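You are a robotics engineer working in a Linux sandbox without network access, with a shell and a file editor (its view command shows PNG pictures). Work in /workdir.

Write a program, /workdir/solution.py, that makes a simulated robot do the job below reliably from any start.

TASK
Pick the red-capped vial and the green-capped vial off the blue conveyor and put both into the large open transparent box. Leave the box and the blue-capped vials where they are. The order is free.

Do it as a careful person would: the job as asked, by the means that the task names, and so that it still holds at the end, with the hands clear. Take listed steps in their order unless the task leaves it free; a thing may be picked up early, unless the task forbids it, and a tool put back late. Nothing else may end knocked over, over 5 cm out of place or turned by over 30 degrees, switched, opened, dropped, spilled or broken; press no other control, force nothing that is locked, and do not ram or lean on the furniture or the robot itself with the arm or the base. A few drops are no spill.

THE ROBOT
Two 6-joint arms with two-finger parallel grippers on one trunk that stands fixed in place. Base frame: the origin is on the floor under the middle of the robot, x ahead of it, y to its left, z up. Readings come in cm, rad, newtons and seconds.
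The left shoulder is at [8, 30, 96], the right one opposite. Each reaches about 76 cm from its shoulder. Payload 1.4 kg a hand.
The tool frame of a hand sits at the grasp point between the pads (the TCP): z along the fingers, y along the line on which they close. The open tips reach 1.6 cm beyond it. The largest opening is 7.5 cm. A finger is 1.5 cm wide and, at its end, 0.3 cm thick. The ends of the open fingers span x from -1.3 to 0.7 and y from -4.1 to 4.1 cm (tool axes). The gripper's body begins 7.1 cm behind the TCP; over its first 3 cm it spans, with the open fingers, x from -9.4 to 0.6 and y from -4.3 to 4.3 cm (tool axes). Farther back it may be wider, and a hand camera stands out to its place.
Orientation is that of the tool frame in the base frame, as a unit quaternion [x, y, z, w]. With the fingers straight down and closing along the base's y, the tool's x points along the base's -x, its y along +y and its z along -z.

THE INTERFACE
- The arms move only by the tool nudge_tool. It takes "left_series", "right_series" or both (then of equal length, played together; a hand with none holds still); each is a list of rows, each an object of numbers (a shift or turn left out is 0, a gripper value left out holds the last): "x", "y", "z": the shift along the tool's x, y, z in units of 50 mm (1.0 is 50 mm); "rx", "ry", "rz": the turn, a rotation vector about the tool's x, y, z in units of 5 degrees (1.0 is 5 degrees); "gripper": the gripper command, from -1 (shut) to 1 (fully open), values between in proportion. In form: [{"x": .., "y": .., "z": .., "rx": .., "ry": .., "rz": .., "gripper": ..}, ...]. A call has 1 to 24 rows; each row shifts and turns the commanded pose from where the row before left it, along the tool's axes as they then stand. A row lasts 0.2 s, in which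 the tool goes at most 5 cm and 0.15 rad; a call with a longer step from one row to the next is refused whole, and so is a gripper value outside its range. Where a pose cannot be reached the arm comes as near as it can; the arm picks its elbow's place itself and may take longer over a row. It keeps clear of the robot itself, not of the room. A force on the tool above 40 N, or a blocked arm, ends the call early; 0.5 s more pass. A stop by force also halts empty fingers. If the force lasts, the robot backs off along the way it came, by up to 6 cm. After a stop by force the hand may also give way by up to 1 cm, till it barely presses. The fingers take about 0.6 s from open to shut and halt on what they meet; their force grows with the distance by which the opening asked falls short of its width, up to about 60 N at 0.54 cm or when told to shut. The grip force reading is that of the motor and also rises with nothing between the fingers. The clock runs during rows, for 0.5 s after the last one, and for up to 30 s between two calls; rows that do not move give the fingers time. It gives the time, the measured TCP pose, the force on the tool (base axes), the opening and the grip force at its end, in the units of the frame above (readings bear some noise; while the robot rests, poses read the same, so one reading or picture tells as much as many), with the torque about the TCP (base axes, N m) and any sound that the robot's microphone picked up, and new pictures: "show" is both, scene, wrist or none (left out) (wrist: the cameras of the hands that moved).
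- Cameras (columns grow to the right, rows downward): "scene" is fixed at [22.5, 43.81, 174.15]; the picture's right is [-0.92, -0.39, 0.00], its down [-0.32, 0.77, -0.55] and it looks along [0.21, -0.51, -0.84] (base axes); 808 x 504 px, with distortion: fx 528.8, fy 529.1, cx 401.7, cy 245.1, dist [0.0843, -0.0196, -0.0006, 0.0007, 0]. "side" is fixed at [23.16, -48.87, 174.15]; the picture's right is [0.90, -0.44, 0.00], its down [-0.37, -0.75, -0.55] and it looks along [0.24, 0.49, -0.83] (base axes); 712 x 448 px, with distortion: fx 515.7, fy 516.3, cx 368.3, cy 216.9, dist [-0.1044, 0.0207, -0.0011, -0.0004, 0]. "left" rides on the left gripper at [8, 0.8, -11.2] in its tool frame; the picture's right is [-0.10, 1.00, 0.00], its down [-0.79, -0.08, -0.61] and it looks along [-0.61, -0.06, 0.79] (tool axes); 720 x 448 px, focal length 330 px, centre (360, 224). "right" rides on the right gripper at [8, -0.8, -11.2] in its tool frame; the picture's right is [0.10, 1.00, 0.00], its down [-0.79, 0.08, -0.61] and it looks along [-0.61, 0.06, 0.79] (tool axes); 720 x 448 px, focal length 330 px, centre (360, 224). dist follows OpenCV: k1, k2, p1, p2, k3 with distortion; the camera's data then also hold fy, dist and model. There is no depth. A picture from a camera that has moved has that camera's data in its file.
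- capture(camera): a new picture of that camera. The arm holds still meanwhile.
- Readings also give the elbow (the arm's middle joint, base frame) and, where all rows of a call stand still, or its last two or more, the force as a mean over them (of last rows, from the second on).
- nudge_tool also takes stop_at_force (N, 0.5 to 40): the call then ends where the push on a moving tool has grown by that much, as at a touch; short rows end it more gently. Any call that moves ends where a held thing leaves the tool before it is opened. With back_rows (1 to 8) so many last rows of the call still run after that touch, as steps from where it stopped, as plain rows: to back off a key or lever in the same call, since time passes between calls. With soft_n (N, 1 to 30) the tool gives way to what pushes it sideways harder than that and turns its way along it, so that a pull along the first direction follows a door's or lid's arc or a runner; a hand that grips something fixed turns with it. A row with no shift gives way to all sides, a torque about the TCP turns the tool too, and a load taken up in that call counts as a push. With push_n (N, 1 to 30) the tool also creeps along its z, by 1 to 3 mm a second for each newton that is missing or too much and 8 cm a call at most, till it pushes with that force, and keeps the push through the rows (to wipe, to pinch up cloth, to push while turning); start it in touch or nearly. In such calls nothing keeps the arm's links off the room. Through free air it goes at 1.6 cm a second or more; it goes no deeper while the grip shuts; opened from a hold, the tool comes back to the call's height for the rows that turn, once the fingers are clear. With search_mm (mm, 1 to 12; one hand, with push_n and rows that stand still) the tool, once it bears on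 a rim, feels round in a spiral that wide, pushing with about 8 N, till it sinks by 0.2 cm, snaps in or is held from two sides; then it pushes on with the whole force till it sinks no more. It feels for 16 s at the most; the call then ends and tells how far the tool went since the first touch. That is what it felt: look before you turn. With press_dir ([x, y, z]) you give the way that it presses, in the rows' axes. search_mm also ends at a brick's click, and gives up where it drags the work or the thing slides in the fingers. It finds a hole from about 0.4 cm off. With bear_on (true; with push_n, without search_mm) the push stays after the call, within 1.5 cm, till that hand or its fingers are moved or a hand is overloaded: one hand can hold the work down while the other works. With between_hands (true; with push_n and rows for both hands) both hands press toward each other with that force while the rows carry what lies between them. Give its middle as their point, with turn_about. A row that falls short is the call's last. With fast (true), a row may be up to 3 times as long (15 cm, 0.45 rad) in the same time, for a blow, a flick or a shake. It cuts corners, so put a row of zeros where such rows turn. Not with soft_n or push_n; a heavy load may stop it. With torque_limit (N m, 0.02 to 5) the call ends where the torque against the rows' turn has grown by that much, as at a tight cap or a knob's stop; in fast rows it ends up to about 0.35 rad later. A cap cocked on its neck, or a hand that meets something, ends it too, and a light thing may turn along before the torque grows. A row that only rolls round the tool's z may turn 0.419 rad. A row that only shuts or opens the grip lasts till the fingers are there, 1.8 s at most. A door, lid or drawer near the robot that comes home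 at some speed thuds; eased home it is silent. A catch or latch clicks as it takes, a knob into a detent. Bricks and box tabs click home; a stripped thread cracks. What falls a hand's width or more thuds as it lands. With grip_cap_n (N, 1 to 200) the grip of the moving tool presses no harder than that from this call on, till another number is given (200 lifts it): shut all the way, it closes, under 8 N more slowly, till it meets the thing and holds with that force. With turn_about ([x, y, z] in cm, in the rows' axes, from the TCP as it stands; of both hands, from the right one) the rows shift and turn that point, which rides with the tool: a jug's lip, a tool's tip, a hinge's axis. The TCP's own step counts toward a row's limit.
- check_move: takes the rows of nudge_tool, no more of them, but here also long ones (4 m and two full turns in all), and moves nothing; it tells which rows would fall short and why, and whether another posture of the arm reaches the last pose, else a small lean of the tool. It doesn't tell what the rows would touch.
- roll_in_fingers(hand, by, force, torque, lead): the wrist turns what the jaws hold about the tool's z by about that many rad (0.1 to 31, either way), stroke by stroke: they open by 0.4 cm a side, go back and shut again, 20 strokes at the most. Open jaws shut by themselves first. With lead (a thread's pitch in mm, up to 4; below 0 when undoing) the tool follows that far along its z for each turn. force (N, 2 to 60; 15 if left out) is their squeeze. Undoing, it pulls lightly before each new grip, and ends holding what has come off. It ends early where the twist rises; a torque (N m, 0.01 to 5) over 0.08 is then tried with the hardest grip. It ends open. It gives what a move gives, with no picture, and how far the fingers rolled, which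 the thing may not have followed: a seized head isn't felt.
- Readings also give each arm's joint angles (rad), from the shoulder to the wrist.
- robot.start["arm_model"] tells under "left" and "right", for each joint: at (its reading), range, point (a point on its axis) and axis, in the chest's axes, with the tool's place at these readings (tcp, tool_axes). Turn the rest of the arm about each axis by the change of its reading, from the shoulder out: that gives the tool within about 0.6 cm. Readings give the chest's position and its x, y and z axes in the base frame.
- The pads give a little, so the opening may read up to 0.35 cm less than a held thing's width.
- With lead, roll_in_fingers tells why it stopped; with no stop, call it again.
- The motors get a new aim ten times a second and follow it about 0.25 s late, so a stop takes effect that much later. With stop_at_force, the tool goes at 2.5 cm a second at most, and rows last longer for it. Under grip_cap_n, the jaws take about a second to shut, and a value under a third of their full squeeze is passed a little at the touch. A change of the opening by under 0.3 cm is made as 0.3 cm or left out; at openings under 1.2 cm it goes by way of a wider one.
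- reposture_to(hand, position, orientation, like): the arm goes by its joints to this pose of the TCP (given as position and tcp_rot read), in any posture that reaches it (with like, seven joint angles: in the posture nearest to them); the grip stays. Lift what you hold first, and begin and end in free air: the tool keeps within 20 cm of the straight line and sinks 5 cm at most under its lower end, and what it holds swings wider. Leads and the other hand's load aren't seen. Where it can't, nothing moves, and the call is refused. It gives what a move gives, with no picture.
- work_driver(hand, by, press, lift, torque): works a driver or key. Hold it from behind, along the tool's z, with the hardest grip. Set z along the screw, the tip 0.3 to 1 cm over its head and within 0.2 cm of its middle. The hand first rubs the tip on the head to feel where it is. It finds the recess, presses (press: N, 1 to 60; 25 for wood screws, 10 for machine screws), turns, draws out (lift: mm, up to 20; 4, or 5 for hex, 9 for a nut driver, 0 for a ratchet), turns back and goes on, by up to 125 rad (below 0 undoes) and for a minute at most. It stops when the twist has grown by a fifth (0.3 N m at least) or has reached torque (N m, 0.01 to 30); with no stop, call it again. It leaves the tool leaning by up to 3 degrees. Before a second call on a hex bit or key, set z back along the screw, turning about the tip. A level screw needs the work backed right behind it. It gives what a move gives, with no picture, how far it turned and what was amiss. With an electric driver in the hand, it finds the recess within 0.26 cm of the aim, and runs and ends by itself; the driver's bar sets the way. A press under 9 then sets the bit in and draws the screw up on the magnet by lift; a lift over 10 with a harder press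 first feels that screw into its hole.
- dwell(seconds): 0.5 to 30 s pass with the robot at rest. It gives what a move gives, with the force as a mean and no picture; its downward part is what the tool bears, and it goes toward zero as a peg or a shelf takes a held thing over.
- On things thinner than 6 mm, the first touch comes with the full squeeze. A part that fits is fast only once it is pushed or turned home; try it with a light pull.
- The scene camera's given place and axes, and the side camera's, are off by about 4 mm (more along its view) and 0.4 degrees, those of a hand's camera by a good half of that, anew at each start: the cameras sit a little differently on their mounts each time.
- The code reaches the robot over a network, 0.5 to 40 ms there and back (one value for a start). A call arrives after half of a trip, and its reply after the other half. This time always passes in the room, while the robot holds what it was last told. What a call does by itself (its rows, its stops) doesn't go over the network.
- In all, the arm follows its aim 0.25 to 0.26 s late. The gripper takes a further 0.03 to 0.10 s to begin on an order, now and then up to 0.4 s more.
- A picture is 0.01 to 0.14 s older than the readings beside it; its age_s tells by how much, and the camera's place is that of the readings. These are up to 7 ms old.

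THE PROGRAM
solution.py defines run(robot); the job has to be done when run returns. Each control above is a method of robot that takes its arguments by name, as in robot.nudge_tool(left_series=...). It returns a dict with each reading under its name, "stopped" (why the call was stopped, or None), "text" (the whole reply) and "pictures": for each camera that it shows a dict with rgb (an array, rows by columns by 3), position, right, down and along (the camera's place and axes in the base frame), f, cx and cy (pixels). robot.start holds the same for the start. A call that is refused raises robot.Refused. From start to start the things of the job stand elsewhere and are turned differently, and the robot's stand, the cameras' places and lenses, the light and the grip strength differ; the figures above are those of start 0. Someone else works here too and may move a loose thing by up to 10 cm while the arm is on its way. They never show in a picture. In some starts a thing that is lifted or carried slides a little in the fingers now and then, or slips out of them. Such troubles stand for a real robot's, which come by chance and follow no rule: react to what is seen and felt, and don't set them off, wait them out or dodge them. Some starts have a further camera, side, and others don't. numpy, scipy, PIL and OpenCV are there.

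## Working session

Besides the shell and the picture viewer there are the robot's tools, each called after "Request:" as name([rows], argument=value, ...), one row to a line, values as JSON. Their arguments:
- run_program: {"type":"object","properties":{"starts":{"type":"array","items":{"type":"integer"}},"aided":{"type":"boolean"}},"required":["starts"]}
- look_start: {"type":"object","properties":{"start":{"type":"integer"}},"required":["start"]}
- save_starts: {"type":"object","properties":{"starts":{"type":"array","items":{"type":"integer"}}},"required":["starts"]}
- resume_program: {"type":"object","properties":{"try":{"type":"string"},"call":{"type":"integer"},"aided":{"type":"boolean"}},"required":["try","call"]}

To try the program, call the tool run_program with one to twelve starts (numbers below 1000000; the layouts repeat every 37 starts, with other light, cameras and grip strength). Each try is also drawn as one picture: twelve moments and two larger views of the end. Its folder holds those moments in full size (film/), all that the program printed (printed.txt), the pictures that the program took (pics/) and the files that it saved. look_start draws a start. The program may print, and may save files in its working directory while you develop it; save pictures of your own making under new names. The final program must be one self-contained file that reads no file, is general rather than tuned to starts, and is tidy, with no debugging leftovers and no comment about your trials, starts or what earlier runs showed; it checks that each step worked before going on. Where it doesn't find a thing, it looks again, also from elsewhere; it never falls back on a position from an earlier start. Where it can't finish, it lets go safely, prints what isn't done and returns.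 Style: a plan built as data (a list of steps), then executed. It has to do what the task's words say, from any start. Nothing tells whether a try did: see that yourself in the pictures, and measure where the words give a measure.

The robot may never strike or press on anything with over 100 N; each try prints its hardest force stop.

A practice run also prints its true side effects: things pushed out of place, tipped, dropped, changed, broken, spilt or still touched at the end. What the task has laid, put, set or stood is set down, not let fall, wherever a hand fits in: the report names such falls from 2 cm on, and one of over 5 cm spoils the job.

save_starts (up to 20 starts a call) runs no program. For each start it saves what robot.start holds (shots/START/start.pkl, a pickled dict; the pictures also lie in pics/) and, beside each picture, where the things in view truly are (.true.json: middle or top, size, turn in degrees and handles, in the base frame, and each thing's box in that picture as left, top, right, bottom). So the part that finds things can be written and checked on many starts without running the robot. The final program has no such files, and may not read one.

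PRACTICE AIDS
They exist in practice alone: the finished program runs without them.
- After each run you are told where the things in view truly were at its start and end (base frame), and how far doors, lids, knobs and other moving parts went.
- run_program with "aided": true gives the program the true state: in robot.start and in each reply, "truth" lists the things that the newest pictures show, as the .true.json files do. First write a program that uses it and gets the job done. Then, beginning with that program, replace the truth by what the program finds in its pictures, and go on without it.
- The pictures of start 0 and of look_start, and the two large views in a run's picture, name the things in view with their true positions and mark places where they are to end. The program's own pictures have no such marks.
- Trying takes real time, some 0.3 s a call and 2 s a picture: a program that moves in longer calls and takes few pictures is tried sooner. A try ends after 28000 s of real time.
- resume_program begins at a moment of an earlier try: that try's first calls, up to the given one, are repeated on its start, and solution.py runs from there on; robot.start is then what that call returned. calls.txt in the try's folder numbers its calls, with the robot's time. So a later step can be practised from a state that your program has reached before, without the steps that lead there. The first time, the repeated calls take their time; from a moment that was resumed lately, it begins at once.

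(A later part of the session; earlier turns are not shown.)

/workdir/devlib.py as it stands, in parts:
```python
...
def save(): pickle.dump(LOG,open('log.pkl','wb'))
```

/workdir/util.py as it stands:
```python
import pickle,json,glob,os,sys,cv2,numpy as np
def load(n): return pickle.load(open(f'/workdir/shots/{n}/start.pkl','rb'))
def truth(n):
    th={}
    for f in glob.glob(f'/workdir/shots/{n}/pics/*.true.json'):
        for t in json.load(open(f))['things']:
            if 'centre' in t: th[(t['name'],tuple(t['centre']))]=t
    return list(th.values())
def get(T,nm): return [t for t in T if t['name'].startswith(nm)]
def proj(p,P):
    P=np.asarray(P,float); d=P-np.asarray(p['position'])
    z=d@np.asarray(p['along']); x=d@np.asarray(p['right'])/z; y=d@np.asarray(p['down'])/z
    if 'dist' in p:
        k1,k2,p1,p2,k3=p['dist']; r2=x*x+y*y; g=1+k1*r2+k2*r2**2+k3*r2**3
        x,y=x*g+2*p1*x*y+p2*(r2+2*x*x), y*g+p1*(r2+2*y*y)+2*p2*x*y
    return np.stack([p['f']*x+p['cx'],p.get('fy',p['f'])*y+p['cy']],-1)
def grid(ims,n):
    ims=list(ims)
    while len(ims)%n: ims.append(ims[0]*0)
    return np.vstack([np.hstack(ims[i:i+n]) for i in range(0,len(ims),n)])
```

Request:
run_program(starts=[0], aided=true)

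```text
start 0: the program ran to its end; ended at 26 s after 33 calls; force stops 0; side effects: none; picture: runs/003_start0/film.png
truly, at the start (base frame, cm): red-capped vial middle [51.9, 8.3, 91.4], turned -114.0 degrees; transparent box top [52.7, -5.3, 89.8], turned 135.0 degrees; green-capped vial middle [61.5, -16.3, 91.2], turned 45.0 degrees; blue-capped vial middle [53.1, 15.3, 91.4], turned -10.0 degrees; blue-capped vial middle [57.3, 18.1, 91.4], turned -109.0 degrees; blue-capped vial middle [56.9, 13.5, 91.4], turned 130.0 degrees; blue-capped vial middle [60.1, 16.2, 91.4], turned -13.0 degrees; flip-off cap middle [61.5, -16.3, 93.1], turned 45.0 degrees; blue-capped vial middle [58.2, 10.2, 91.4], turned 64.0 degrees; blue-capped vial middle [62.8, 14.4, 91.4], turned 179.0 degrees; transparent box middle [52.7, -5.3, 92.3], turned 135.0 degrees; blue-capped vial middle [61.2, 8.0, 91.4], turned -64.0 degrees; blue-capped vial middle [64.1, 11.3, 91.4], turned -147.0 degrees; blue-capped vial middle [60.3, 2.3, 91.4], turned -149.0 degrees; blue-capped vial middle [64.5, 5.6, 91.4], turned 78.0 degrees; blue-capped vial middle [66.8, 8.1, 91.4], turned -127.0 degrees
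truly, at the end (base frame, cm): red-capped vial middle [51.9, 8.3, 91.4], turned -114.0 degrees; transparent box top [54.8, -8.7, 89.8], turned 137.0 degrees; green-capped vial middle [61.5, -16.3, 91.2], turned 45.0 degrees; blue-capped vial middle [53.1, 15.3, 91.4], turned -10.0 degrees; blue-capped vial middle [57.3, 18.1, 91.4], turned -109.0 degrees; blue-capped vial middle [56.9, 13.5, 91.4], turned 130.0 degrees; flip-off cap middle [61.5, -16.3, 93.1], turned 45.0 degrees; blue-capped vial middle [60.1, 16.2, 91.4], turned -13.0 degrees; blue-capped vial middle [58.2, 10.2, 91.4], turned 64.0 degrees; transparent box middle [54.8, -8.7, 92.3], turned 137.0 degrees; blue-capped vial middle [62.8, 14.4, 91.4], turned 179.0 degrees; blue-capped vial middle [61.2, 8.0, 91.4], turned -64.0 degrees; blue-capped vial middle [64.1, 11.3, 91.4], turned -147.0 degrees; blue-capped vial middle [60.3, 2.3, 91.4], turned -149.0 degrees; blue-capped vial middle [64.5, 5.6, 91.4], turned 78.0 degrees; blue-capped vial middle [66.8, 8.1, 91.4], turned -127.0 degrees
.0], [0.0, 0.0, 1.0]]
64 45 every row is in reach
64 50 every row is in reach
64 55 every row is in reach
64 60 every row is in reach
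66 45 every row is in reach
66 50 every row is in reach
66 55 every row is in reach
66 60 every row is in reach
68 45 right hand would fall short: row 1 (row 1: the arm is stretched; short by 2.0 cm and 0.017 rad; no clear posture reaches the last pose from here; it does with the tool turned by [0.262, -0.367, 0.262] rad about the base axes)
68 50 every row is in reach
68 55 every row is in reach
68 60 every row is in reach
70 45 right hand would fall short: row 1 (row 1: the arm is stretched; short by 5.8 cm and 0.07 rad; no clear posture reaches the last pose from here; it does with the tool turned by [0.0, -0.524, 0.0] rad about the base axes)
70 50 right hand would fall short: row 1 (row 1: the arm is stretched; short by 2.3 cm and 0.035 rad; no clear posture reaches the last pose from here; it does with the tool turned by [0.0, -0.524, 0.0] rad about the base axes)
70 55 every row is in reach
70 60 every row is in reach
dict_keys(['stopped', 'text', 'every row is in reach', 'truth', 'pictures'])
right t 15.1 cmd [ 45. -30. 106.] err [-0.16  0.39 -6.3 ] [ 0.2  0.5 -0.2] F [-1.7, 0.0, -1.9] w 3.71 0.0 q [0.007, 0.492, 0.0, 1.124, 1.36, 1.569, 0.01] None
right t 16.9 cmd [ 45. -30. 106.] err [-0.11  0.39 -6.23] [ 0.2  0.4 -0.1] F [-1.4, 0.1, -2.6] w 0.0 46.2 q [0.007, 0.492, 0.0, 1.121, 1.36, 1.569, 0.01] None
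left t 18.4 cmd [ 39.83  29.95 106.58] err [-0.02  0.04 -5.43] [-0.  -0.7 -0. ] F [-3.7, -0.8, -1.9] w 7.51 0.0 q [0.005, 0.435, 0.0, 1.164, 1.525, 1.578, -0.005] None
left t 19.6 cmd [ 40.  15. 106.] err [-0.02  7.02 -5.34] [-0.1 -1.3  8.9] F [-3.0, 1.5, -1.0] w 7.51 0.0 q [0.229, 0.478, 0.0, 1.119, 1.524, 1.574, 0.035] None
left t 21.1 cmd [ 45.  12. 104.] err [ 0.53  7.84 -5.87] [ 0.4 -0.2  9.6] F [4.9, -1.1, 1.1] w 7.51 0.0 q [0.255, 0.463, 0.0, 1.234, 1.183, 1.574, -0.014] None
left t 22.4 cmd [ 48.  10. 100.] err [ 0.9   8.33 -5.85] [0.4 0.2 9.1] F [5.7, -1.4, 0.7] w 7.51 0.0 q [0.267, 0.442, 0.0, 1.452, 0.817, 1.573, -0.012] None
left t 24.2 cmd [ 52.   4. 106.] err [ 1.55  9.1  -4.66] [-0.3 -1.3  9.6] F [-6.5, 3.0, -2.7] w 7.51 0.1 q [0.342, 0.627, 0.0, 0.911, 1.058, 1.569, -0.014] None
left t 26.3 cmd [ 40.  15. 106.] err [ 0.11  6.58 -5.8 ] [-0.1 -0.5  8.5] F [5.2, -1.0, 0.9] w 7.51 0.1 q [0.237, 0.497, 0.0, 1.112, 1.524, 1.573, 0.037] None
dict_keys(['stopped', 'text', 'taken', 'truth', 'pictures']) taken
```

```bash
cd /workdir; ls runs/003_start0 runs/003_start0/pics | head -70; grep -E '^(right|left) t' runs/003_start0/printed.txt | head -9; sed -n 2,26p runs/003_start0/printed.txt | cut -c1-300; cat runs/003_start0/calls.txt | head -12 | cut -c1-200
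```

```text
runs/003_start0:
calls.txt
film
film.png
log.pkl
pics
printed.txt
solution.py

runs/003_start0/pics:
000_left.json
000_left.png
000_right.json
000_right.png
000_scene.json
000_scene.png
000_side.json
000_side.png
002_right.json
002_right.png
003_right.json
003_right.png
005_right.json
005_right.png
006_right.json
006_right.png
007_right.json
007_right.png
008_right.json
008_right.png
010_right.json
010_right.png
027_right.json
027_right.png
028_right.json
028_right.png
031_left.json
031_left.png
032_left.json
032_left.png
033_left.json
033_left.png
035_left.json
035_left.png
036_left.json
036_left.png
037_scene.json
037_scene.png
right t 1.6 cmd [ 39.69 -30.14 106.45] err [-0.29 -0.1  -5.43] [ 0.  -0.2 -0.1] F [-7.5, 0.1, -4.4] w 7.51 0.0 q [-0.007, 0.431, 0.0, 1.176, 1.531, 1.569, -0.007] None
right t 3.7 cmd [ 45. -15. 106.] err [-0.45  0.18 -5.5 ] [ 0.4 -0.3  0.1] F [-2.5, -1.1, -1.2] w 7.51 0.1 q [0.372, 0.62, 0.0, 0.894, 1.449, 1.569, 0.021] None
right t 5.3 cmd [ 50. -10. 106.] err [-0.19 -0.04 -5.35] [ 0.1 -0.3 -0.4] F [0.8, 0.4, 1.5] w 7.51 0.0 q [0.428, 0.796, 0.0, 0.599, 1.393, 1.571, -0.003] None
right t 6.6 cmd [ 52. -10. 104.] err [ 0.04  0.12 -5.88] [-0.2  0.1 -0.4] F [5.9, 3.5, 2.0] w 7.51 0.1 q [0.412, 0.609, 0.0, 1.063, 0.948, 1.564, -0.017] None
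right t 8.0 cmd [ 55. -10. 102.] err [-0.1   0.29 -4.86] [ 0.2 -1.1  0.6] F [4.8, 1.8, 3.1] w 7.51 0.0 q [0.394, 0.613, 0.0, 1.136, 0.763, 1.573, -0.002] None
right t 9.5 cmd [ 50. -10. 106.] err [-0.16 -0.17 -5.1 ] [ 0.1 -0.6 -0.4] F [-3.3, -2.4, -1.9] w 7.51 0.1 q [0.426, 0.791, 0.0, 0.597, 1.395, 1.571, -0.005] None
right t 11.3 cmd [ 55. -18. 102.] err [-0.16  0.2  -5.77] [-0.   0.2  0.2] F [6.2, 2.8, 2.6] w 7.51 0.0 q [0.244, 0.606, 0.0, 1.143, 0.871, 1.569, -0.003] None
right t 12.6 cmd [ 58. -17.  99.] err [-0.28  0.06 -5.24] [ 0.5 -0.4  0.2] F [3.8, 1.2, 1.1] w 7.51 0.0 q [0.244, 0.592, 0.0, 1.323, 0.555, 1.564, 0.002] None
right t 15.1 cmd [ 45. -30. 106.] err [-0.16  0.39 -6.3 ] [ 0.2  0.5 -0.2] F [-1.7, 0.0, -1.9] w 3.71 0.0 q [0.007, 0.492, 0.0, 1.124, 1.36, 1.569, 0.01] None
['Refused', 'start']
right t 1.6 cmd [ 39.69 -30.14 106.45] err [-0.29 -0.1  -5.43] [ 0.  -0.2 -0.1] F [-7.5, 0.1, -4.4] w 7.51 0.0 q [-0.007, 0.431, 0.0, 1.176, 1.531, 1.569, -0.007] None
time_s: 1.6
left_position: [39.83, 29.93, 88.58]
left_tcp_rot: [0.006, 1.0, 0.003, 0.003]
left_force: [0.3, -0.3, -0.1]
left_ft_torque: [0.02, -0.03, -0.03]
left_width: 7.51
left_gripper_force: 0.1
left_joint angles: [0.007, 0.466, 0.0, 1.625, 1.045, 1.578, -0.005]
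left_elbow: [19.89, 29.9, 119.59]
right_position: [39.4, -30.24, 101.02]
right_tcp_rot: [0.0, 1.0, 0.001, 0.001]
right_force: [-7.5, 0.1, -4.4]
right_ft_torque: [-0.03, 0.0, -0.03]
right_width: 7.51
right_gripper_force: 0.0
right_joint angles: [-0.007, 0.431, 0.0, 1.176, 1.531, 1.569, -0.007]
right_elbow: [19.01, -30.1, 120.0]
right hand out of reach, approached as far as the arm can: row 5 (row 5: joint 4 at its end (1 is at the shoulder); short by 2.6 cm and 0.0 rad)
right joints allow a turn about the tool's z of: [2.094, -2.094]
chest position: [0.03, 0.02, 96.01]
chest axes: [[1.0, 0.0, 0.0], [0.0, 1.0, 0.0], [0.0, 0.0, 1.0]]
right t 3.7 cmd [ 45. -15. 106.] err [-0.45  0.18 -5.5 ] [ 0.4 -0.3  0.1] F [-2.5, -1.1, -1.2] w 7.51 0.1 q [0.372, 0.62, 0.0, 0.894, 1.449, 1.569, 0.021] None
right t 5.3 cmd [ 50. -10. 106.] err [-0.19 -0.04 -5.35] [ 0.1 -0.3 -0.4] F [0.8, 0.4, 1.5] w 7.51 0.0 q [0.428, 0.796, 0.0, 0.599, 1.393, 1.571, -0.003] None
1 1.6 s nudge_tool
2 3.7 s nudge_tool
3 5.3 s nudge_tool
4 6.6 s nudge_tool
5 8.0 s nudge_tool
6 9.5 s nudge_tool
7 11.3 s nudge_tool
8 12.6 s nudge_tool
9 12.6 s check_move
10 12.7 s check_move
11 12.7 s check_move
12 12.7 s check_move
```

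View /workdir/runs/003_start0/film.png

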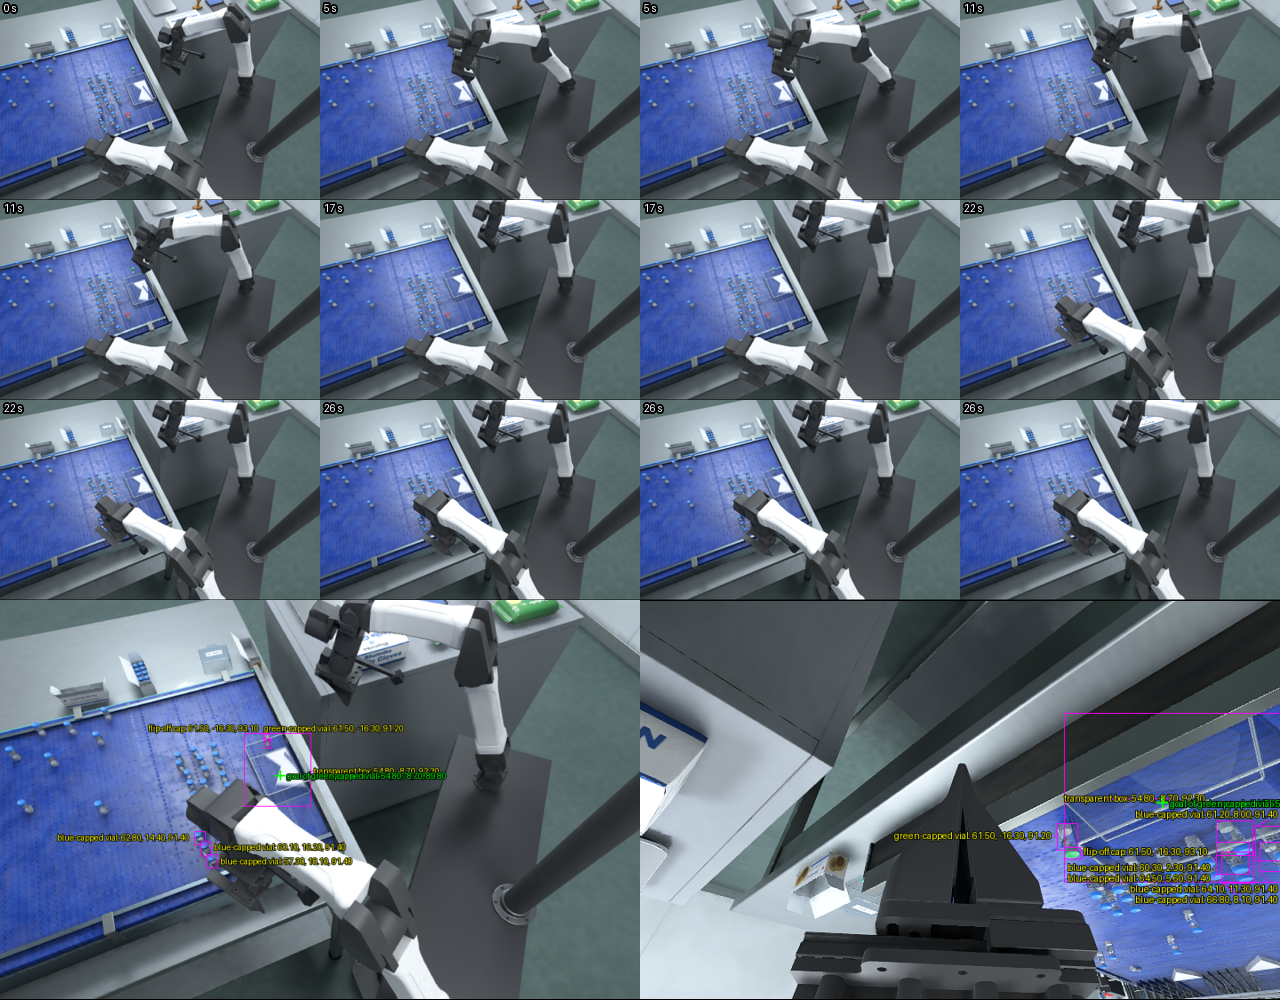

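```bash
cd /workdir; python3 - <<'E'
from util import *
ims=[]
for f in ['003_right','006_right','010_right','032_left','033_left','035_left']:
    im=cv2.imread(f'runs/003_start0/pics/{f}.png')[::-1,::-1].copy(); cv2.putText(im,f,(5,440),0,.7,(0,255,255),2); ims.append(im)
cv2.imwrite('v/a.png',grid(ims,2))
E
```

```text
(no output)
```

View /workdir/v/a.png

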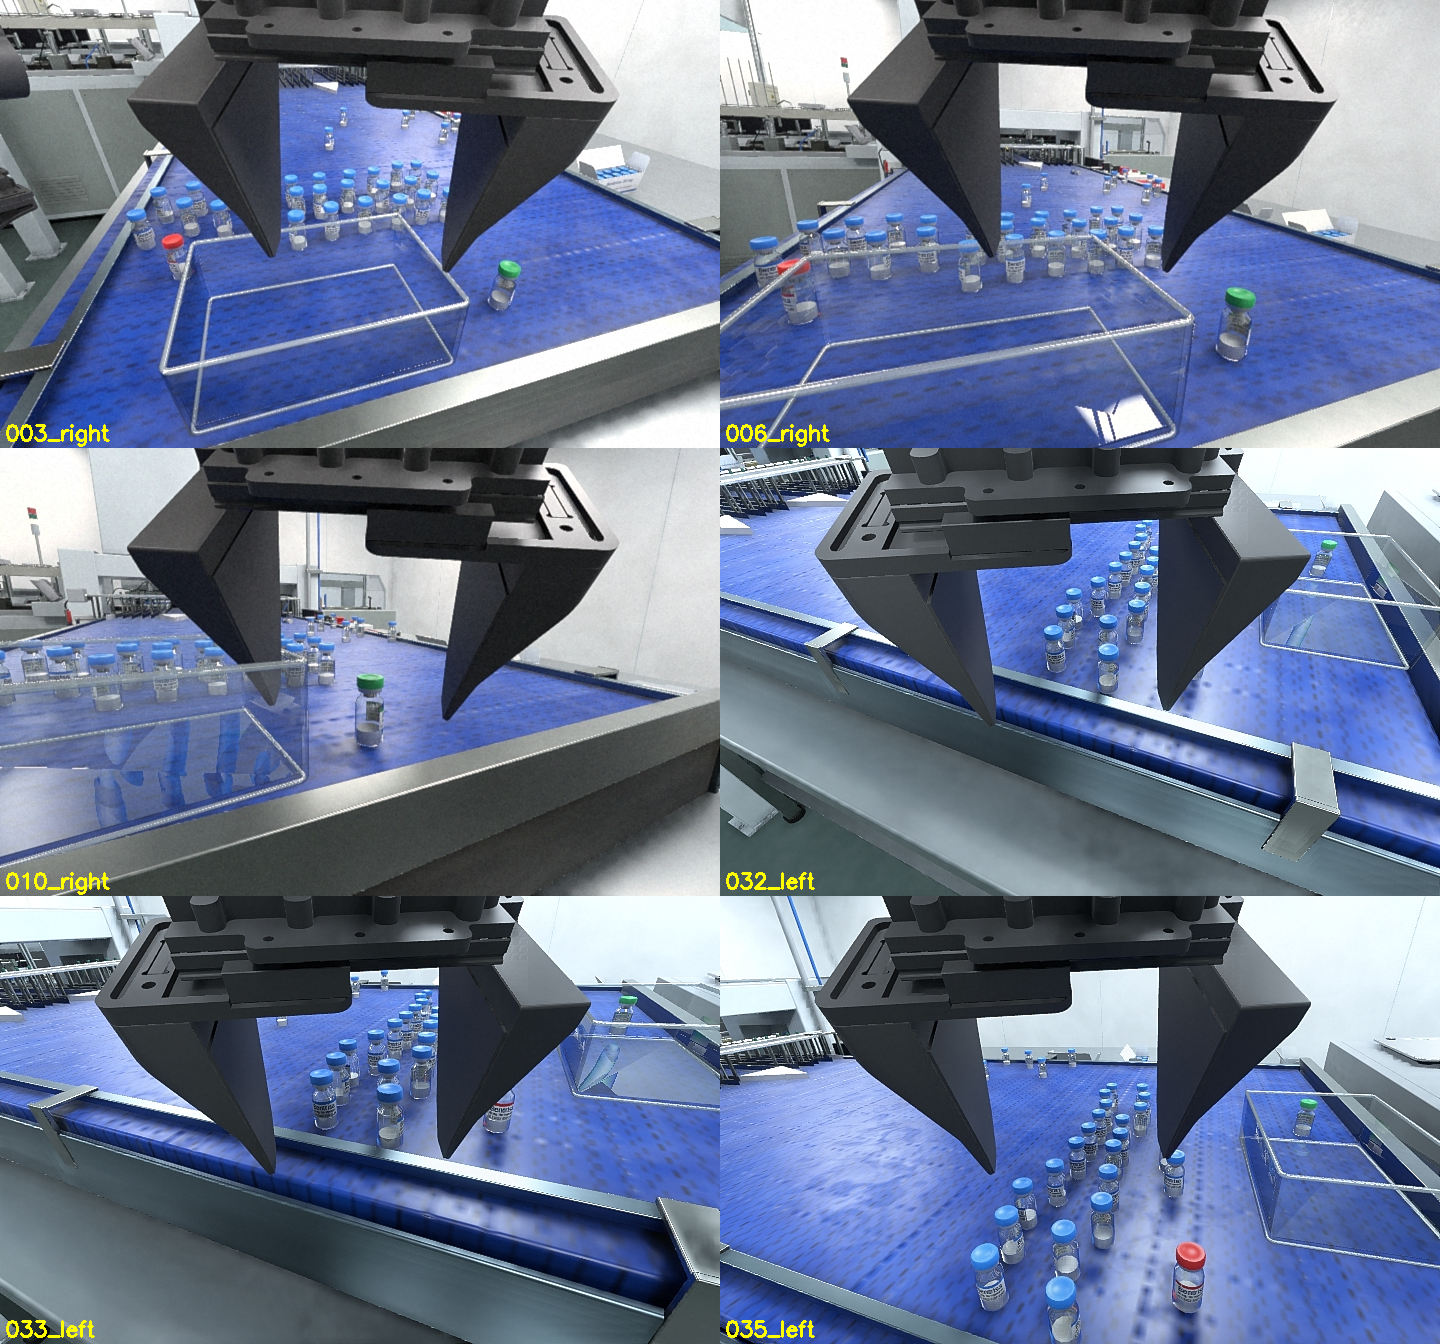

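```bash
cd /workdir; python3 - <<'E'
from util import *
np.set_printoptions(linewidth=200,suppress=True)
ims=[]
for n in [0,1,4,6,10,13,16,18,28,32]:
    s=load(n);T=truth(n);b=get(T,'transparent')[0]
    p=s['pictures']['scene']
    cc=np.mean([t['centre'] for t in get(T,'blue')]+[b['centre']]*8,axis=0)
    c=proj(p,cc); d=np.linalg.norm(cc-p['position']); r=p['f']*24/d
    M=np.array([[200/r,0,200-c[0]*200/r],[0,200/r,200-c[1]*200/r]])
    f=cv2.GaussianBlur(p['rgb'].astype(np.float32),(0,0),.8); R,G,B=f[...,0],f[...,1],f[...,2]
    feat=np.minimum(G-R,2*(B-G))/(B+30)
    vis=np.clip(np.dstack([feat*600,(G-np.maximum(R,B))/(G+30)*600,(R-np.maximum(G,B))/(R+30)*400]),0,255).astype(np.uint8)
    im=cv2.warpAffine(vis,M,(400,400),flags=cv2.INTER_CUBIC)
    cv2.putText(im,f'{n}',(5,20),0,.6,(0,255,255),2); ims.append(im)
cv2.imwrite('v/a.png',grid(ims,5))
E
```

```text
(no output)
```

View /workdir/v/a.png

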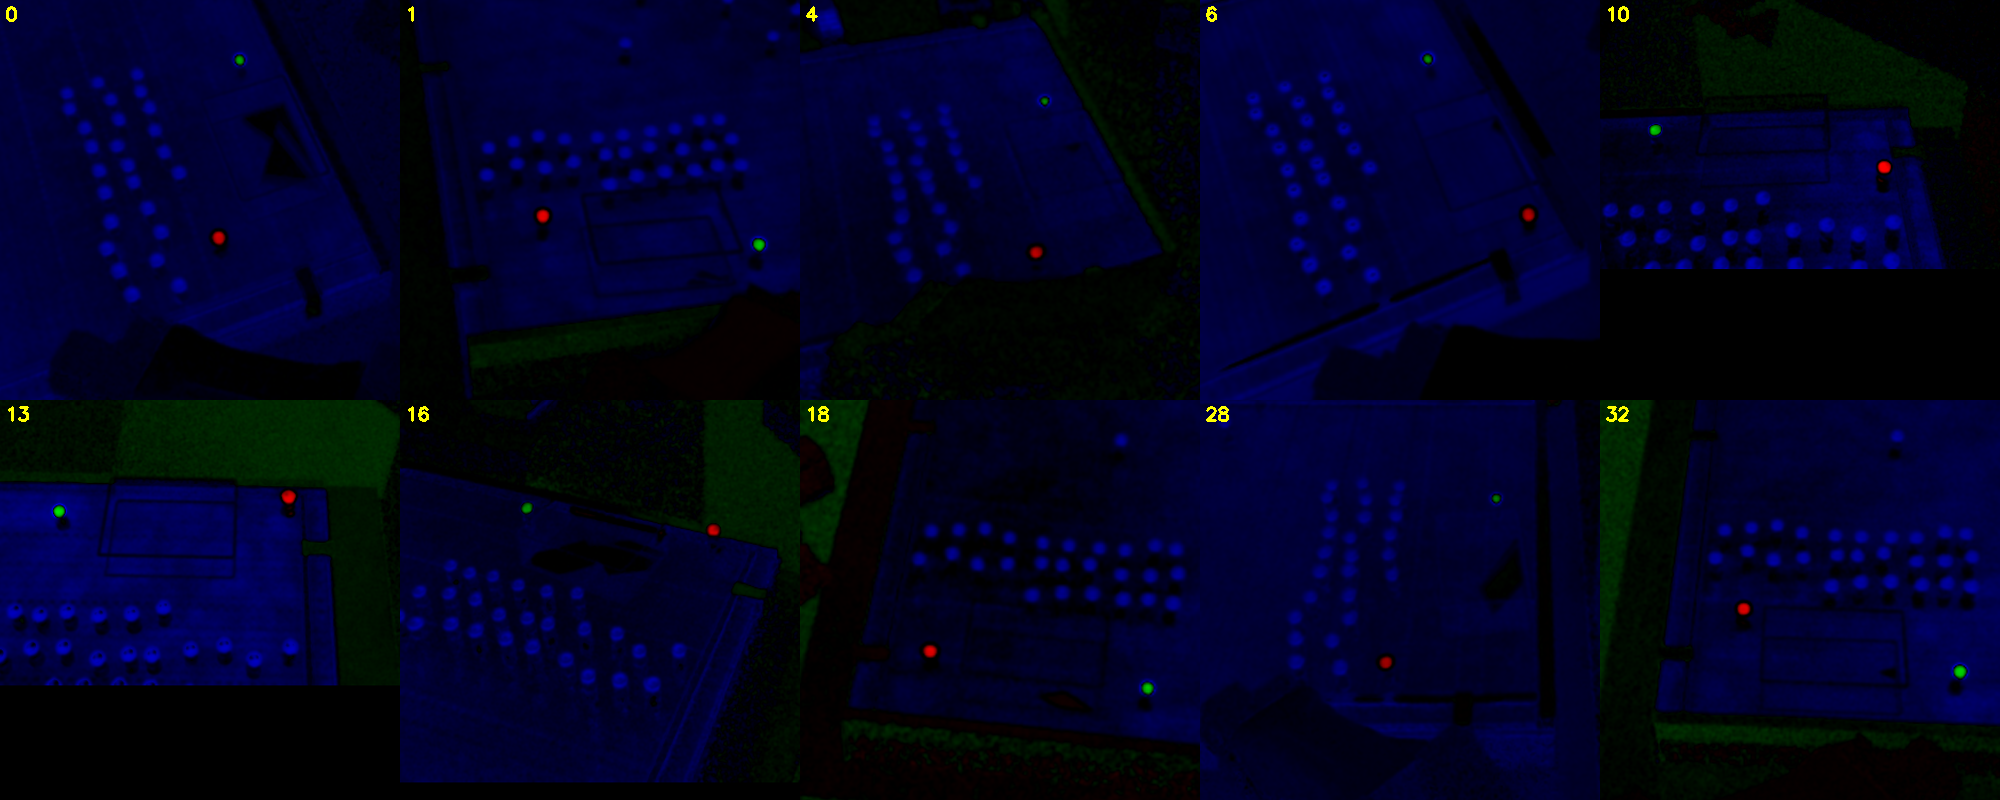

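```bash
cd /workdir; python3 - <<'E'
from util import *
np.set_printoptions(linewidth=200,suppress=True)
ims=[]
for f in ['003_right','006_right','010_right','035_left']:
    rgb=cv2.imread(f'runs/003_start0/pics/{f}.png')[::-1,::-1,::-1]
    f=cv2.GaussianBlur(rgb.astype(np.float32),(0,0),.8); R,G,B=f[...,0],f[...,1],f[...,2]
    feat=np.minimum(G-R,2*(B-G))/(B+30)
    vis=np.clip(np.dstack([feat*700]*3),0,255).astype(np.uint8)
    vis[...,1]=np.maximum(vis[...,1],np.clip((G-np.maximum(R,B))/(G+30)*600,0,255)); vis[...,2]=np.maximum(vis[...,2],np.clip((R-np.maximum(G,B))/(R+30)*400,0,255))
    ims.append(vis)
cv2.imwrite('v/a.png',grid(ims,2))
a=cv2.imread('runs/003_start0/pics/010_right.png')[::-1,::-1][210:320,320:420]
b=cv2.imread('runs/003_start0/pics/035_left.png')[::-1,::-1][325:435,420:520]
c=cv2.imread('runs/003_start0/pics/033_left.png')[::-1,::-1][160:270,300:400]
cv2.imwrite('v/b.png',cv2.resize(np.hstack([a,b,c]),None,fx=5,fy=5,interpolation=cv2.INTER_CUBIC))
E
```

```text
(no output)
```

View /workdir/v/a.png

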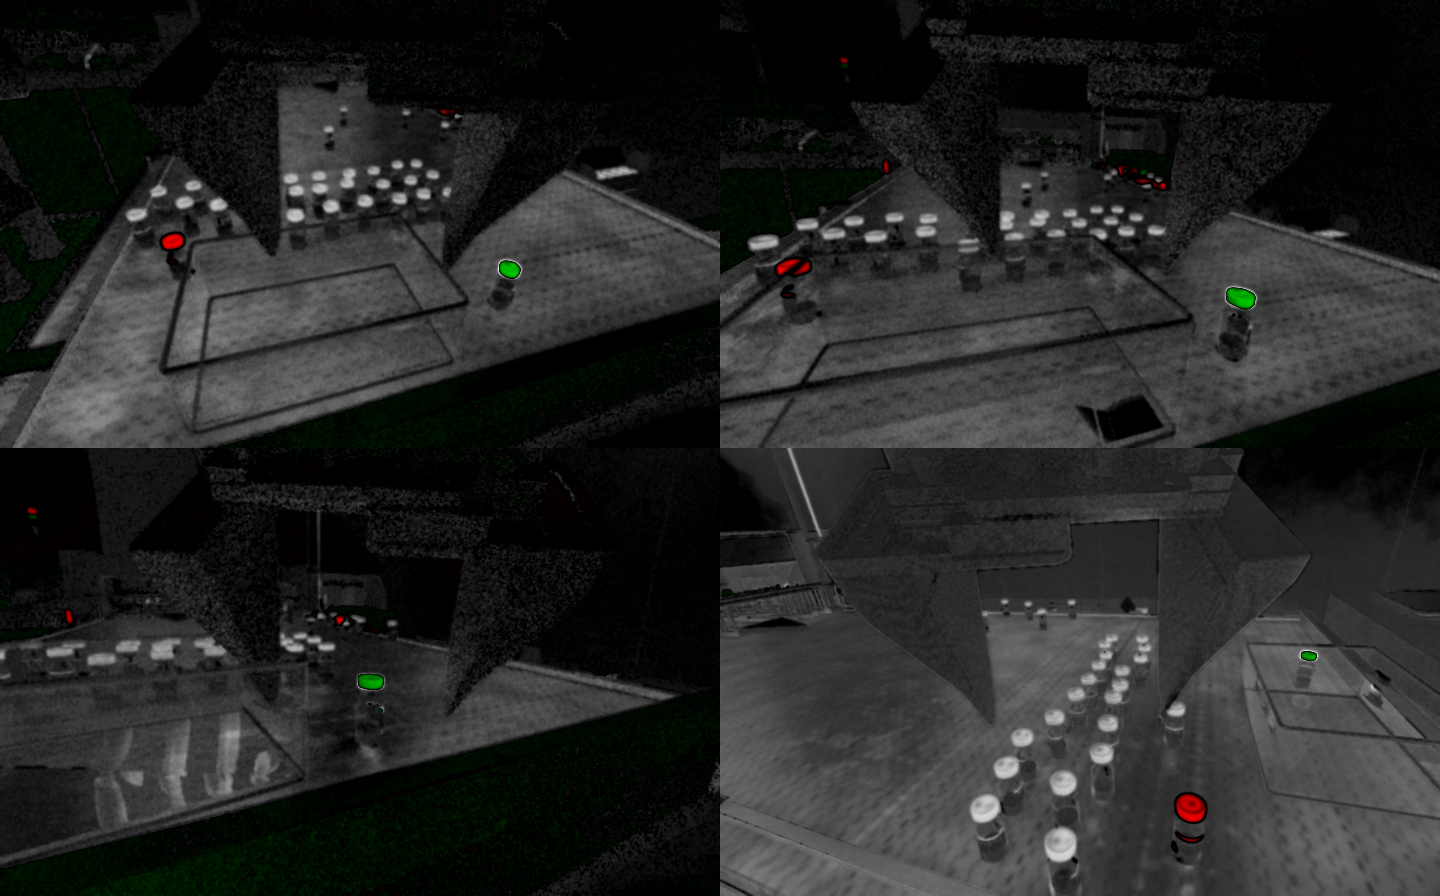

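View /workdir/v/b.png

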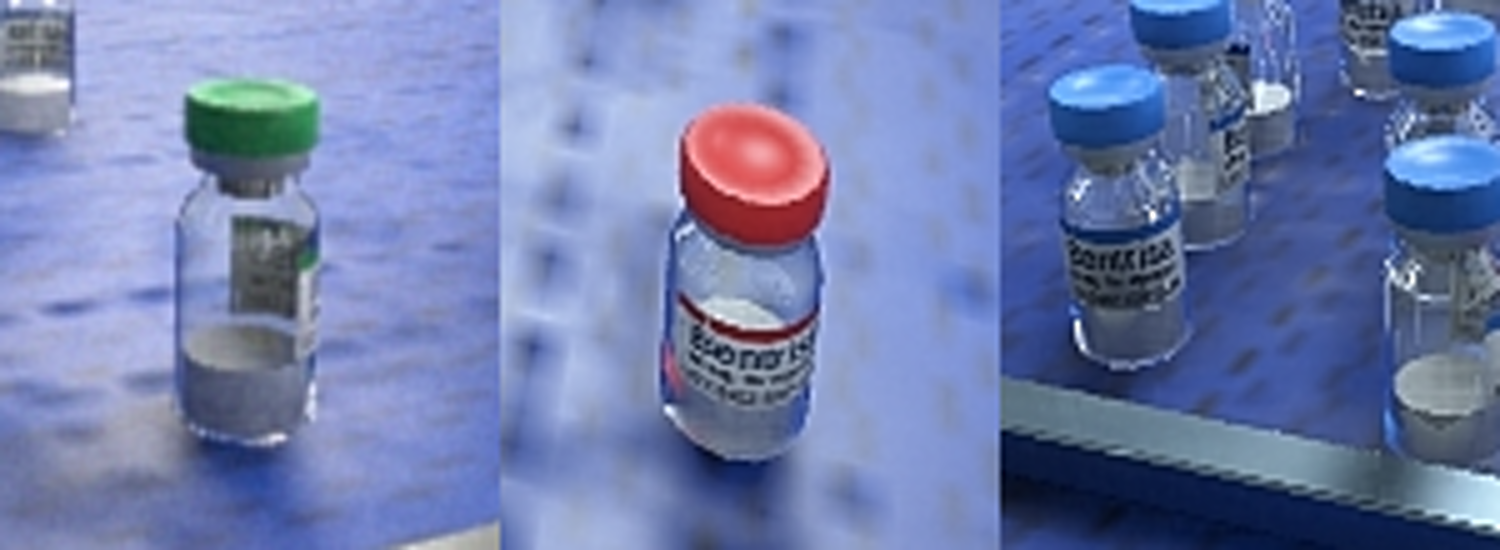

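```bash
cd /workdir; cat > vis0.py <<'E'
import numpy as np, cv2
from scipy.spatial.transform import Rotation as Rot
from scipy.optimize import least_squares
from scipy import ndimage as ndi
CAP_Z=93.03; CAP_D=1.5; CAP_H=.55
class Cam:
    def __init__(s,p):
        s.rgb=p['rgb']; s.h,s.w=s.rgb.shape[:2]
        s.pos=np.array(p['position'],float)
        s.R=Rot.from_matrix(np.c_[p['right'],p['down'],p['along']]).as_matrix()
        s.K=np.array([[p['f'],0,p['cx']],[0,p.get('fy',p['f']),p['cy']],[0,0,1.]]); s.f=p['f']
        s.dist=np.array(p.get('dist',np.zeros(5)),float)
    def moved(s,x,about=None):
        import copy
        c=copy.copy(s); Q=Rot.from_rotvec(x[3:6]).as_matrix(); a=s.pos if about is None else about
        c.pos=a+Q@(s.pos-a)+x[:3]; c.R=Q@s.R; return c
    def depth(s,P): return (np.asarray(P)-s.pos)@s.R[:,2]
    def proj(s,P):
        d=(np.asarray(P,float)-s.pos)@s.R; z=np.maximum(d[...,2],.1); x=d[...,0]/z; y=d[...,1]/z
        k1,k2,p1,p2,k3=s.dist; r2=np.minimum(x*x+y*y,2); g=1+r2*(k1+r2*(k2+r2*k3))
        u=x*g+2*p1*x*y+p2*(r2+2*x*x); v=y*g+p1*(r2+2*y*y)+2*p2*x*y
        return np.stack([s.K[0,0]*u+s.K[0,2],s.K[1,1]*v+s.K[1,2]],-1)
    def ray(s,uv):
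        uv=np.asarray(uv,float); n=cv2.undistortPoints(uv.reshape(-1,1,2),s.K,s.dist).reshape(-1,2)
        d=np.c_[n,np.ones(len(n))]@s.R.T
        return (d/np.linalg.norm(d,axis=1)[:,None]).reshape(uv.shape[:-1]+(3,))
    def onplane(s,uv,z):
        d=s.ray(uv); return s.pos+d*((z-s.pos[2])/d[...,2:])
def feat(rgb,col):
    f=cv2.GaussianBlur(rgb.astype(np.float32),(0,0),.8); R,G,B=f[...,0],f[...,1],f[...,2]
    if col=='red': return (R-np.maximum(G,B))/(R+30)
    if col=='green': return (G-np.maximum(R,B))/(G+30)
    x=np.minimum(G-R,2*(B-G))/(B+40)
    x8=np.clip(x*600,0,255).astype(np.uint8)
    return x-np.maximum(cv2.medianBlur(x8,51),25)/600
def blobs(rgb,col):
    x=feat(rgb,col); th={'red':.12,'green':.08,'blue':.055}[col]
    n,lab,st,cen=cv2.connectedComponentsWithStats((x>th).astype(np.uint8),connectivity=4)
    out=[]
    for i in range(1,n):
        if st[i,4]<8 or st[i,4]>5000: continue
        sl=np.s_[st[i,1]:st[i,1]+st[i,3],st[i,0]:st[i,0]+st[i,2]]
        m=lab[sl]==i
        if x[sl][m].max()<th*1.6: continue
        m=ndi.binary_fill_holes(m); v,u=np.nonzero(m)
        out.append((u.mean()+st[i,0],v.mean()+st[i,1],m.sum(),st[i,2],st[i,3]))
    return np.array(out).reshape(-1,5)
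def cap_area(cam,P):
    d=P-cam.pos; r=np.linalg.norm(d,axis=-1); s=np.abs(d[...,2])/r; z=cam.depth(P)
    return (np.pi*CAP_D**2/4*s+CAP_D*CAP_H*np.sqrt(1-s*s))*cam.f**2*r/np.maximum(z,.1)**3
E
cat > t1.py <<'E'
from util import *; from vis0 import *
np.set_printoptions(linewidth=200,suppress=True,precision=2)
# belt-frame list of all blue vials, from fixed cameras corrected with the truth
allb=[]
for n in range(37):
    s=load(n);T=truth(n); g=np.array(get(T,'green')[0]['centre']); a=np.radians(get(T,'green')[0]['yaw'])
    A=np.array([[np.cos(a),np.sin(a)],[-np.sin(a),np.cos(a)]])
    for cn in ['scene','side']:
        c=Cam(s['pictures'][cn]); pts=[];obs=[];rat=[]
        for col in ['red','green','blue']:
            b=blobs(c.rgb,col)
            for t in get(T,col):
                P=np.r_[t['centre'][:2],CAP_Z]; uv=c.proj(P)
                if len(b)==0: continue
                d=np.linalg.norm(b[:,:2]-uv,axis=1); i=d.argmin()
                if d[i]<9: pts.append(P);obs.append(b[i,:2]);rat.append((col,b[i,2]/cap_area(c,P)))
        pts=np.array(pts);obs=np.array(obs)
        e0=c.onplane(obs,CAP_Z)-pts
        r=least_squares(lambda x:np.r_[(c.moved(x).proj(pts)-obs).ravel()/.5,x[:3]/.4,x[3:]/.007],np.zeros(6),loss='soft_l1')
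        c2=c.moved(r.x); e=c2.onplane(obs,CAP_Z)-pts
        print(n,cn,len(pts),'off',np.median(e0,0)[:2],'res',np.round(np.median(np.linalg.norm(e,axis=1)),2),np.round(np.linalg.norm(e,axis=1).max(),2),[(k,round(float(v),2)) for k,v in rat[:3]])
        b=blobs(c.rgb,'blue'); P=c2.onplane(b[:,:2],CAP_Z); q=b[:,2]/cap_area(c2,P)
        for p in P[(q>.6)&(q<1.6)]: allb.append(A@(p[:2]-g[:2]))
allb=np.array(allb); out=[]
while len(allb):
    D=np.linalg.norm(allb[:,None]-allb,axis=2)<.6; i=D.sum(1).argmax()
    if D[i].sum()<12: break
    out.append(np.r_[np.median(allb[D[i]],0),D[i].sum()]); allb=allb[~D[i]]
out=np.array(out); np.save('blues.npy',out[:,:2]); print(len(out)); print(out[np.argsort(out[:,0])].tolist().__repr__()[:0], np.round(out[np.argsort(out[:,0]),:2],1).tolist())
E
python3 t1.py | cut -c1-700 | awk 'NR<=24 || NR>74'
```

```text
0 scene 13 off [0.55 0.01] res 0.05 0.12 [('red', 0.91), ('green', 0.64), ('blue', 1.21)]
0 side 13 off [-0.05 -0.48] res 0.08 0.12 [('red', 0.92), ('green', 0.62), ('blue', 1.49)]
1 scene 12 off [-0.18  0.9 ] res 0.05 0.11 [('red', 1.03), ('green', 0.71), ('blue', 1.32)]
1 side 12 off [-0.16 -0.39] res 0.04 0.13 [('red', 1.13), ('green', 0.4), ('blue', 1.29)]
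2 scene 12 off [-0.2  -0.62] res 0.03 0.07 [('red', 0.99), ('green', 0.78), ('blue', 1.2)]
2 side 12 off [0.08 0.83] res 0.22 1.68 [('red', 1.16), ('green', 0.58), ('blue', 2.28)]
3 scene 12 off [ 0.29 -0.09] res 0.04 0.12 [('red', 1.0), ('green', 0.62), ('blue', 1.1)]
3 side 12 off [-0.18  0.02] res 0.04 0.1 [('red', 0.84), ('green', 0.61), ('blue', 1.25)]
4 scene 12 off [0.85 0.02] res 0.1 0.17 [('red', 0.75), ('green', 0.44), ('blue', 1.01)]
4 side 13 off [-0.31 -0.54] res 0.06 0.18 [('red', 1.23), ('green', 0.78), ('blue', 1.28)]
5 scene 13 off [-0.67  0.18] res 0.05 0.11 [('red', 0.92), ('green', 0.77), ('blue', 1.45)]
5 side 13 off [-0.16  0.45] res 0.04 0.09 [('red', 1.13), ('green', 0.86), ('blue', 1.37)]
6 scene 12 off [-0.17  0.16] res 0.06 1.32 [('red', 0.92), ('green', 0.52), ('blue', 1.39)]
6 side 12 off [0.22 0.46] res 0.06 0.09 [('red', 1.0), ('green', 0.56), ('blue', 1.22)]
7 scene 12 off [ 0.07 -0.27] res 0.06 1.27 [('red', 1.03), ('green', 0.64), ('blue', 0.34)]
7 side 12 off [-0.23  0.51] res 0.08 1.63 [('red', 1.13), ('green', 0.71), ('blue', 3.9)]
8 scene 12 off [-0.08  0.76] res 0.06 0.18 [('red', 1.06), ('green', 0.82), ('blue', 1.67)]
8 side 12 off [-0.36 -0.49] res 0.04 0.1 [('red', 0.91), ('green', 0.7), ('blue', 1.01)]
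9 scene 12 off [0.22 0.23] res 0.07 0.45 [('red', 1.29), ('green', 0.82), ('blue', 2.14)]
9 side 11 off [-0.05  0.22] res 0.04 0.1 [('red', 1.35), ('green', 0.71), ('blue', 1.39)]
10 scene 9 off [-0.16 -0.85] res 0.04 0.14 [('red', 1.04), ('green', 0.88), ('blue', 1.16)]
10 side 12 off [ 0.18 -0.47] res 0.09 1.31 [('red', 1.09), ('green', 0.64), ('blue', 1.46)]
11 scene 10 off [-0.08  0.15] res 0.08 0.14 [('red', 1.3), ('green', 0.87), ('blue', 1.44)]
11 side 10 off [-0.06  0.2 ] res 0.06 0.63 [('red', 1.01), ('green', 0.76), ('blue', 1.17)]
36
 [[0.0, -0.1], [12.2, 14.0], [12.9, 3.3], [13.0, -2.5], [13.1, 10.5], [13.3, 6.9], [13.3, 0.4], [16.4, 21.1], [16.4, 28.2], [16.9, 3.7], [16.9, 17.5], [17.1, 0.2], [17.6, 10.8], [17.6, 13.3], [17.8, 24.4], [17.9, -3.1], [18.1, 7.6], [20.9, 10.2], [21.0, 6.6], [21.0, 13.5], [21.0, 3.4], [21.3, 27.4], [21.3, 17.6], [21.9, -2.7], [21.9, 24.0], [22.2, -0.2], [22.5, 20.8], [36.1, -24.4], [39.0, -16.5], [41.0, 4.8], [45.1, -22.5], [50.0, -13.5], [52.0, -24.6], [55.9, -1.6], [58.1, -18.7], [64.0, -24.4]]
```

```bash
cd /workdir; cat >> vis0.py <<'E'
def locate(c,M,cols,verbose=False):
    B={k:blobs(c.rgb,k) for k in set(cols)}
    D=np.vstack([B[k] for k in B]); dc=np.concatenate([[k]*len(B[k]) for k in B])
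    cols=np.array(cols); A=cap_area(c,M); front=c.depth(M)>3
    ok=(cols[:,None]==dc[None])&front[:,None]; q=D[None,:,2]/A[:,None]; ok&=(q>.5)&(q<2.2)
    rays=c.ray(D[:,:2]); dirs=(M-c.pos)/np.linalg.norm(M-c.pos,axis=1)[:,None]
    ok&=dirs@rays.T>np.cos(.2)
    I,J=np.nonzero(ok); hyp=[]
    size=CAP_D*c.f/np.maximum(c.depth(M),1)
    def match(cc,tol):
        d=np.linalg.norm(cc.proj(M)[:,None]-D[None,:,:2],axis=2); d[~ok]=1e3
        j=d.argmin(1); dm=d.min(1); i=np.nonzero((dm<tol*size)&(d.argmin(0)[j]==np.arange(len(M))))[0]
        return i,j[i],np.sum(np.clip(1-(dm[i]/size[i]/tol)**2,0,1)*np.where(cols[i]=='blue',1,3))
    for i,j in zip(I,J):
        w=np.cross(dirs[i],rays[j])
        for roll in [-.08,0,.08]:
            x=np.r_[0,0,0,-w+roll*dirs[i]]; hyp.append((match(c.moved(x),.6)[2],x))
    hyp.sort(key=lambda h:-h[0]); best=(-1e9,None)
    for _,x in hyp[:12]:
        for tol in [.7,.5,.3,.2]:
            i,j,_=match(c.moved(x),tol)
            if len(i)==0: break
            x=least_squares(lambda x:np.r_[(c.moved(x).proj(M[i])-D[j,:2]).ravel()/1.,x[:3]/1.5,x[3:]/.08],x,loss='soft_l1').x
        i,j,sc=match(c.moved(x),.2); sc-=np.sum((x[:3]/1.5)**2)/2
        if sc>best[0]: best=(sc,x,i,j,np.sqrt(np.mean((c.moved(x).proj(M[i])-D[j,:2])**2)) if len(i) else 0)
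    return best
E
cat > t2.py <<'E'
from util import *; from vis0 import *
np.set_printoptions(linewidth=200,suppress=True,precision=2)
L=pickle.load(open(sys.argv[1]+'/log.pkl','rb')); n=int(sys.argv[1].split('start')[1])%37
T=truth(n); g=np.array(get(T,'green')[0]['centre']); a=np.radians(get(T,'green')[0]['yaw'])
A=np.array([[np.cos(a),np.sin(a)],[-np.sin(a),np.cos(a)]])
bl=np.load('blues.npy'); bl=bl[bl[:,0]>5]@A+g[:2]
M=np.c_[np.vstack([get(T,'red')[0]['centre'][:2],g[:2],bl]),np.full(len(bl)+2,CAP_Z)]; cols=['red','green']+['blue']*len(bl)
out=[]
for k,l in enumerate(L):
    for side in ['left','right']:
        p=l['rep']['pictures'].get(side)
        if p is None: continue
        c=Cam(p); b=locate(c,M,cols)
        if b[1] is None: print(k,'none'); continue
        x=b[1]; tcp=np.array(l['rep'][side+'_position']); Rt=Rot.from_quat(l['rep'][side+'_tcp_rot']).as_matrix()
        d=c.pos+Rot.from_rotvec(x[3:]).apply(tcp-c.pos)+x[:3]-tcp
        print(k,side,tcp,'n',len(b[2]),'rms %.2f'%b[4],'dcam',x[:3],'dtcp',d,'rot(tool)',np.degrees(Rt.T@x[3:]).round(1),np.array(l['rep'][side+'_joint angles'])[[0,1,3,4,5,6]])
        out.append((k,side,c.moved(x)))
pickle.dump(out,open('cams.pkl','wb'))
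E
python3 t2.py runs/003_start0
```

```text
1 right [ 44.55 -14.82 100.5 ] n 12 rms 0.34 dcam [-0.53  0.13 -0.34] dtcp [-0.21  0.09 -0.05] rot(tool) [-0.9 -1.6  2.2] [0.37 0.62 0.89 1.45 1.57 0.02]
2 right [ 49.81 -10.04 100.65] n 27 rms 0.44 dcam [-0.34 -0.17 -0.27] dtcp [-0.14 -0.17 -0.  ] rot(tool) [-0.9 -1.2  1.8] [ 0.43  0.8   0.6   1.39  1.57 -0.  ]
3 right [52.04 -9.88 98.12] n 23 rms 0.34 dcam [-0.42 -0.01 -0.28] dtcp [-0.29  0.02 -0.  ] rot(tool) [-1.  -1.2  1.6] [ 0.41  0.61  1.06  0.95  1.56 -0.02]
4 right [54.9  -9.71 97.14] n 25 rms 0.67 dcam [-0.4  -0.02 -0.17] dtcp [-0.3   0.01  0.13] rot(tool) [-1.  -1.2  1.5] [ 0.39  0.61  1.14  0.76  1.57 -0.  ]
5 right [ 49.84 -10.17 100.9 ] n 27 rms 0.54 dcam [-0.36 -0.19 -0.26] dtcp [-0.16 -0.21  0.  ] rot(tool) [-0.9 -1.2  1.9] [ 0.43  0.79  0.6   1.4   1.57 -0.01]
6 right [ 54.84 -17.8   96.23] n 15 rms 0.52 dcam [-0.31 -0.05 -0.21] dtcp [-0.18 -0.01  0.09] rot(tool) [-1.2 -1.2  1.6] [ 0.24  0.61  1.14  0.87  1.57 -0.  ]
7 right [ 57.72 -16.94  93.76] n 9 rms 1.30 dcam [-0.49 -0.16 -0.15] dtcp [-0.41 -0.13  0.15] rot(tool) [-1.  -1.2  1.4] [0.24 0.59 1.32 0.56 1.56 0.  ]
8 right [ 44.84 -29.61  99.7 ] n 15 rms 0.49 dcam [-0.27  0.04 -0.16] dtcp [-0.    0.06  0.11] rot(tool) [-1.4 -1.4  1.8] [0.01 0.49 1.12 1.36 1.57 0.01]
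9 right [ 44.89 -29.61  99.77] n 17 rms 0.29 dcam [-0.21  0.14 -0.3 ] dtcp [ 0.05  0.16 -0.02] rot(tool) [-1.5 -1.5  1.8] [0.01 0.49 1.12 1.36 1.57 0.01]
11 left [ 39.98  22.02 100.66] n 8 rms 0.34 dcam [0.53 0.29 0.3 ] dtcp [0.17 0.41 0.04] rot(tool) [-0.6  1.9  0.6] [0.23 0.48 1.12 1.52 1.57 0.04]
12 left [45.53 19.84 98.13] n 11 rms 0.26 dcam [0.16 0.25 0.23] dtcp [-0.15  0.43 -0.16] rot(tool) [-0.7  2.2  0.4] [ 0.26  0.46  1.23  1.18  1.57 -0.01]
13 left [48.9  18.33 94.15] n 9 rms 0.33 dcam [0.11 0.2  0.2 ] dtcp [-0.16  0.37 -0.31] rot(tool) [-0.7  2.5  0.4] [ 0.27  0.44  1.45  0.82  1.57 -0.01]
14 left [ 53.55  13.1  101.34] n 21 rms 0.34 dcam [0.01 0.3  0.17] dtcp [-0.18  0.47 -0.36] rot(tool) [-0.6  2.4  0.3] [ 0.34  0.63  0.91  1.06  1.57 -0.01]
15 left [ 40.11  21.58 100.2 ] n 6 rms 0.37 dcam [0.44 0.17 0.01] dtcp [ 0.14  0.24 -0.2 ] rot(tool) [-0.7  1.5  1. ] [0.24 0.5  1.11 1.52 1.57 0.04]
```

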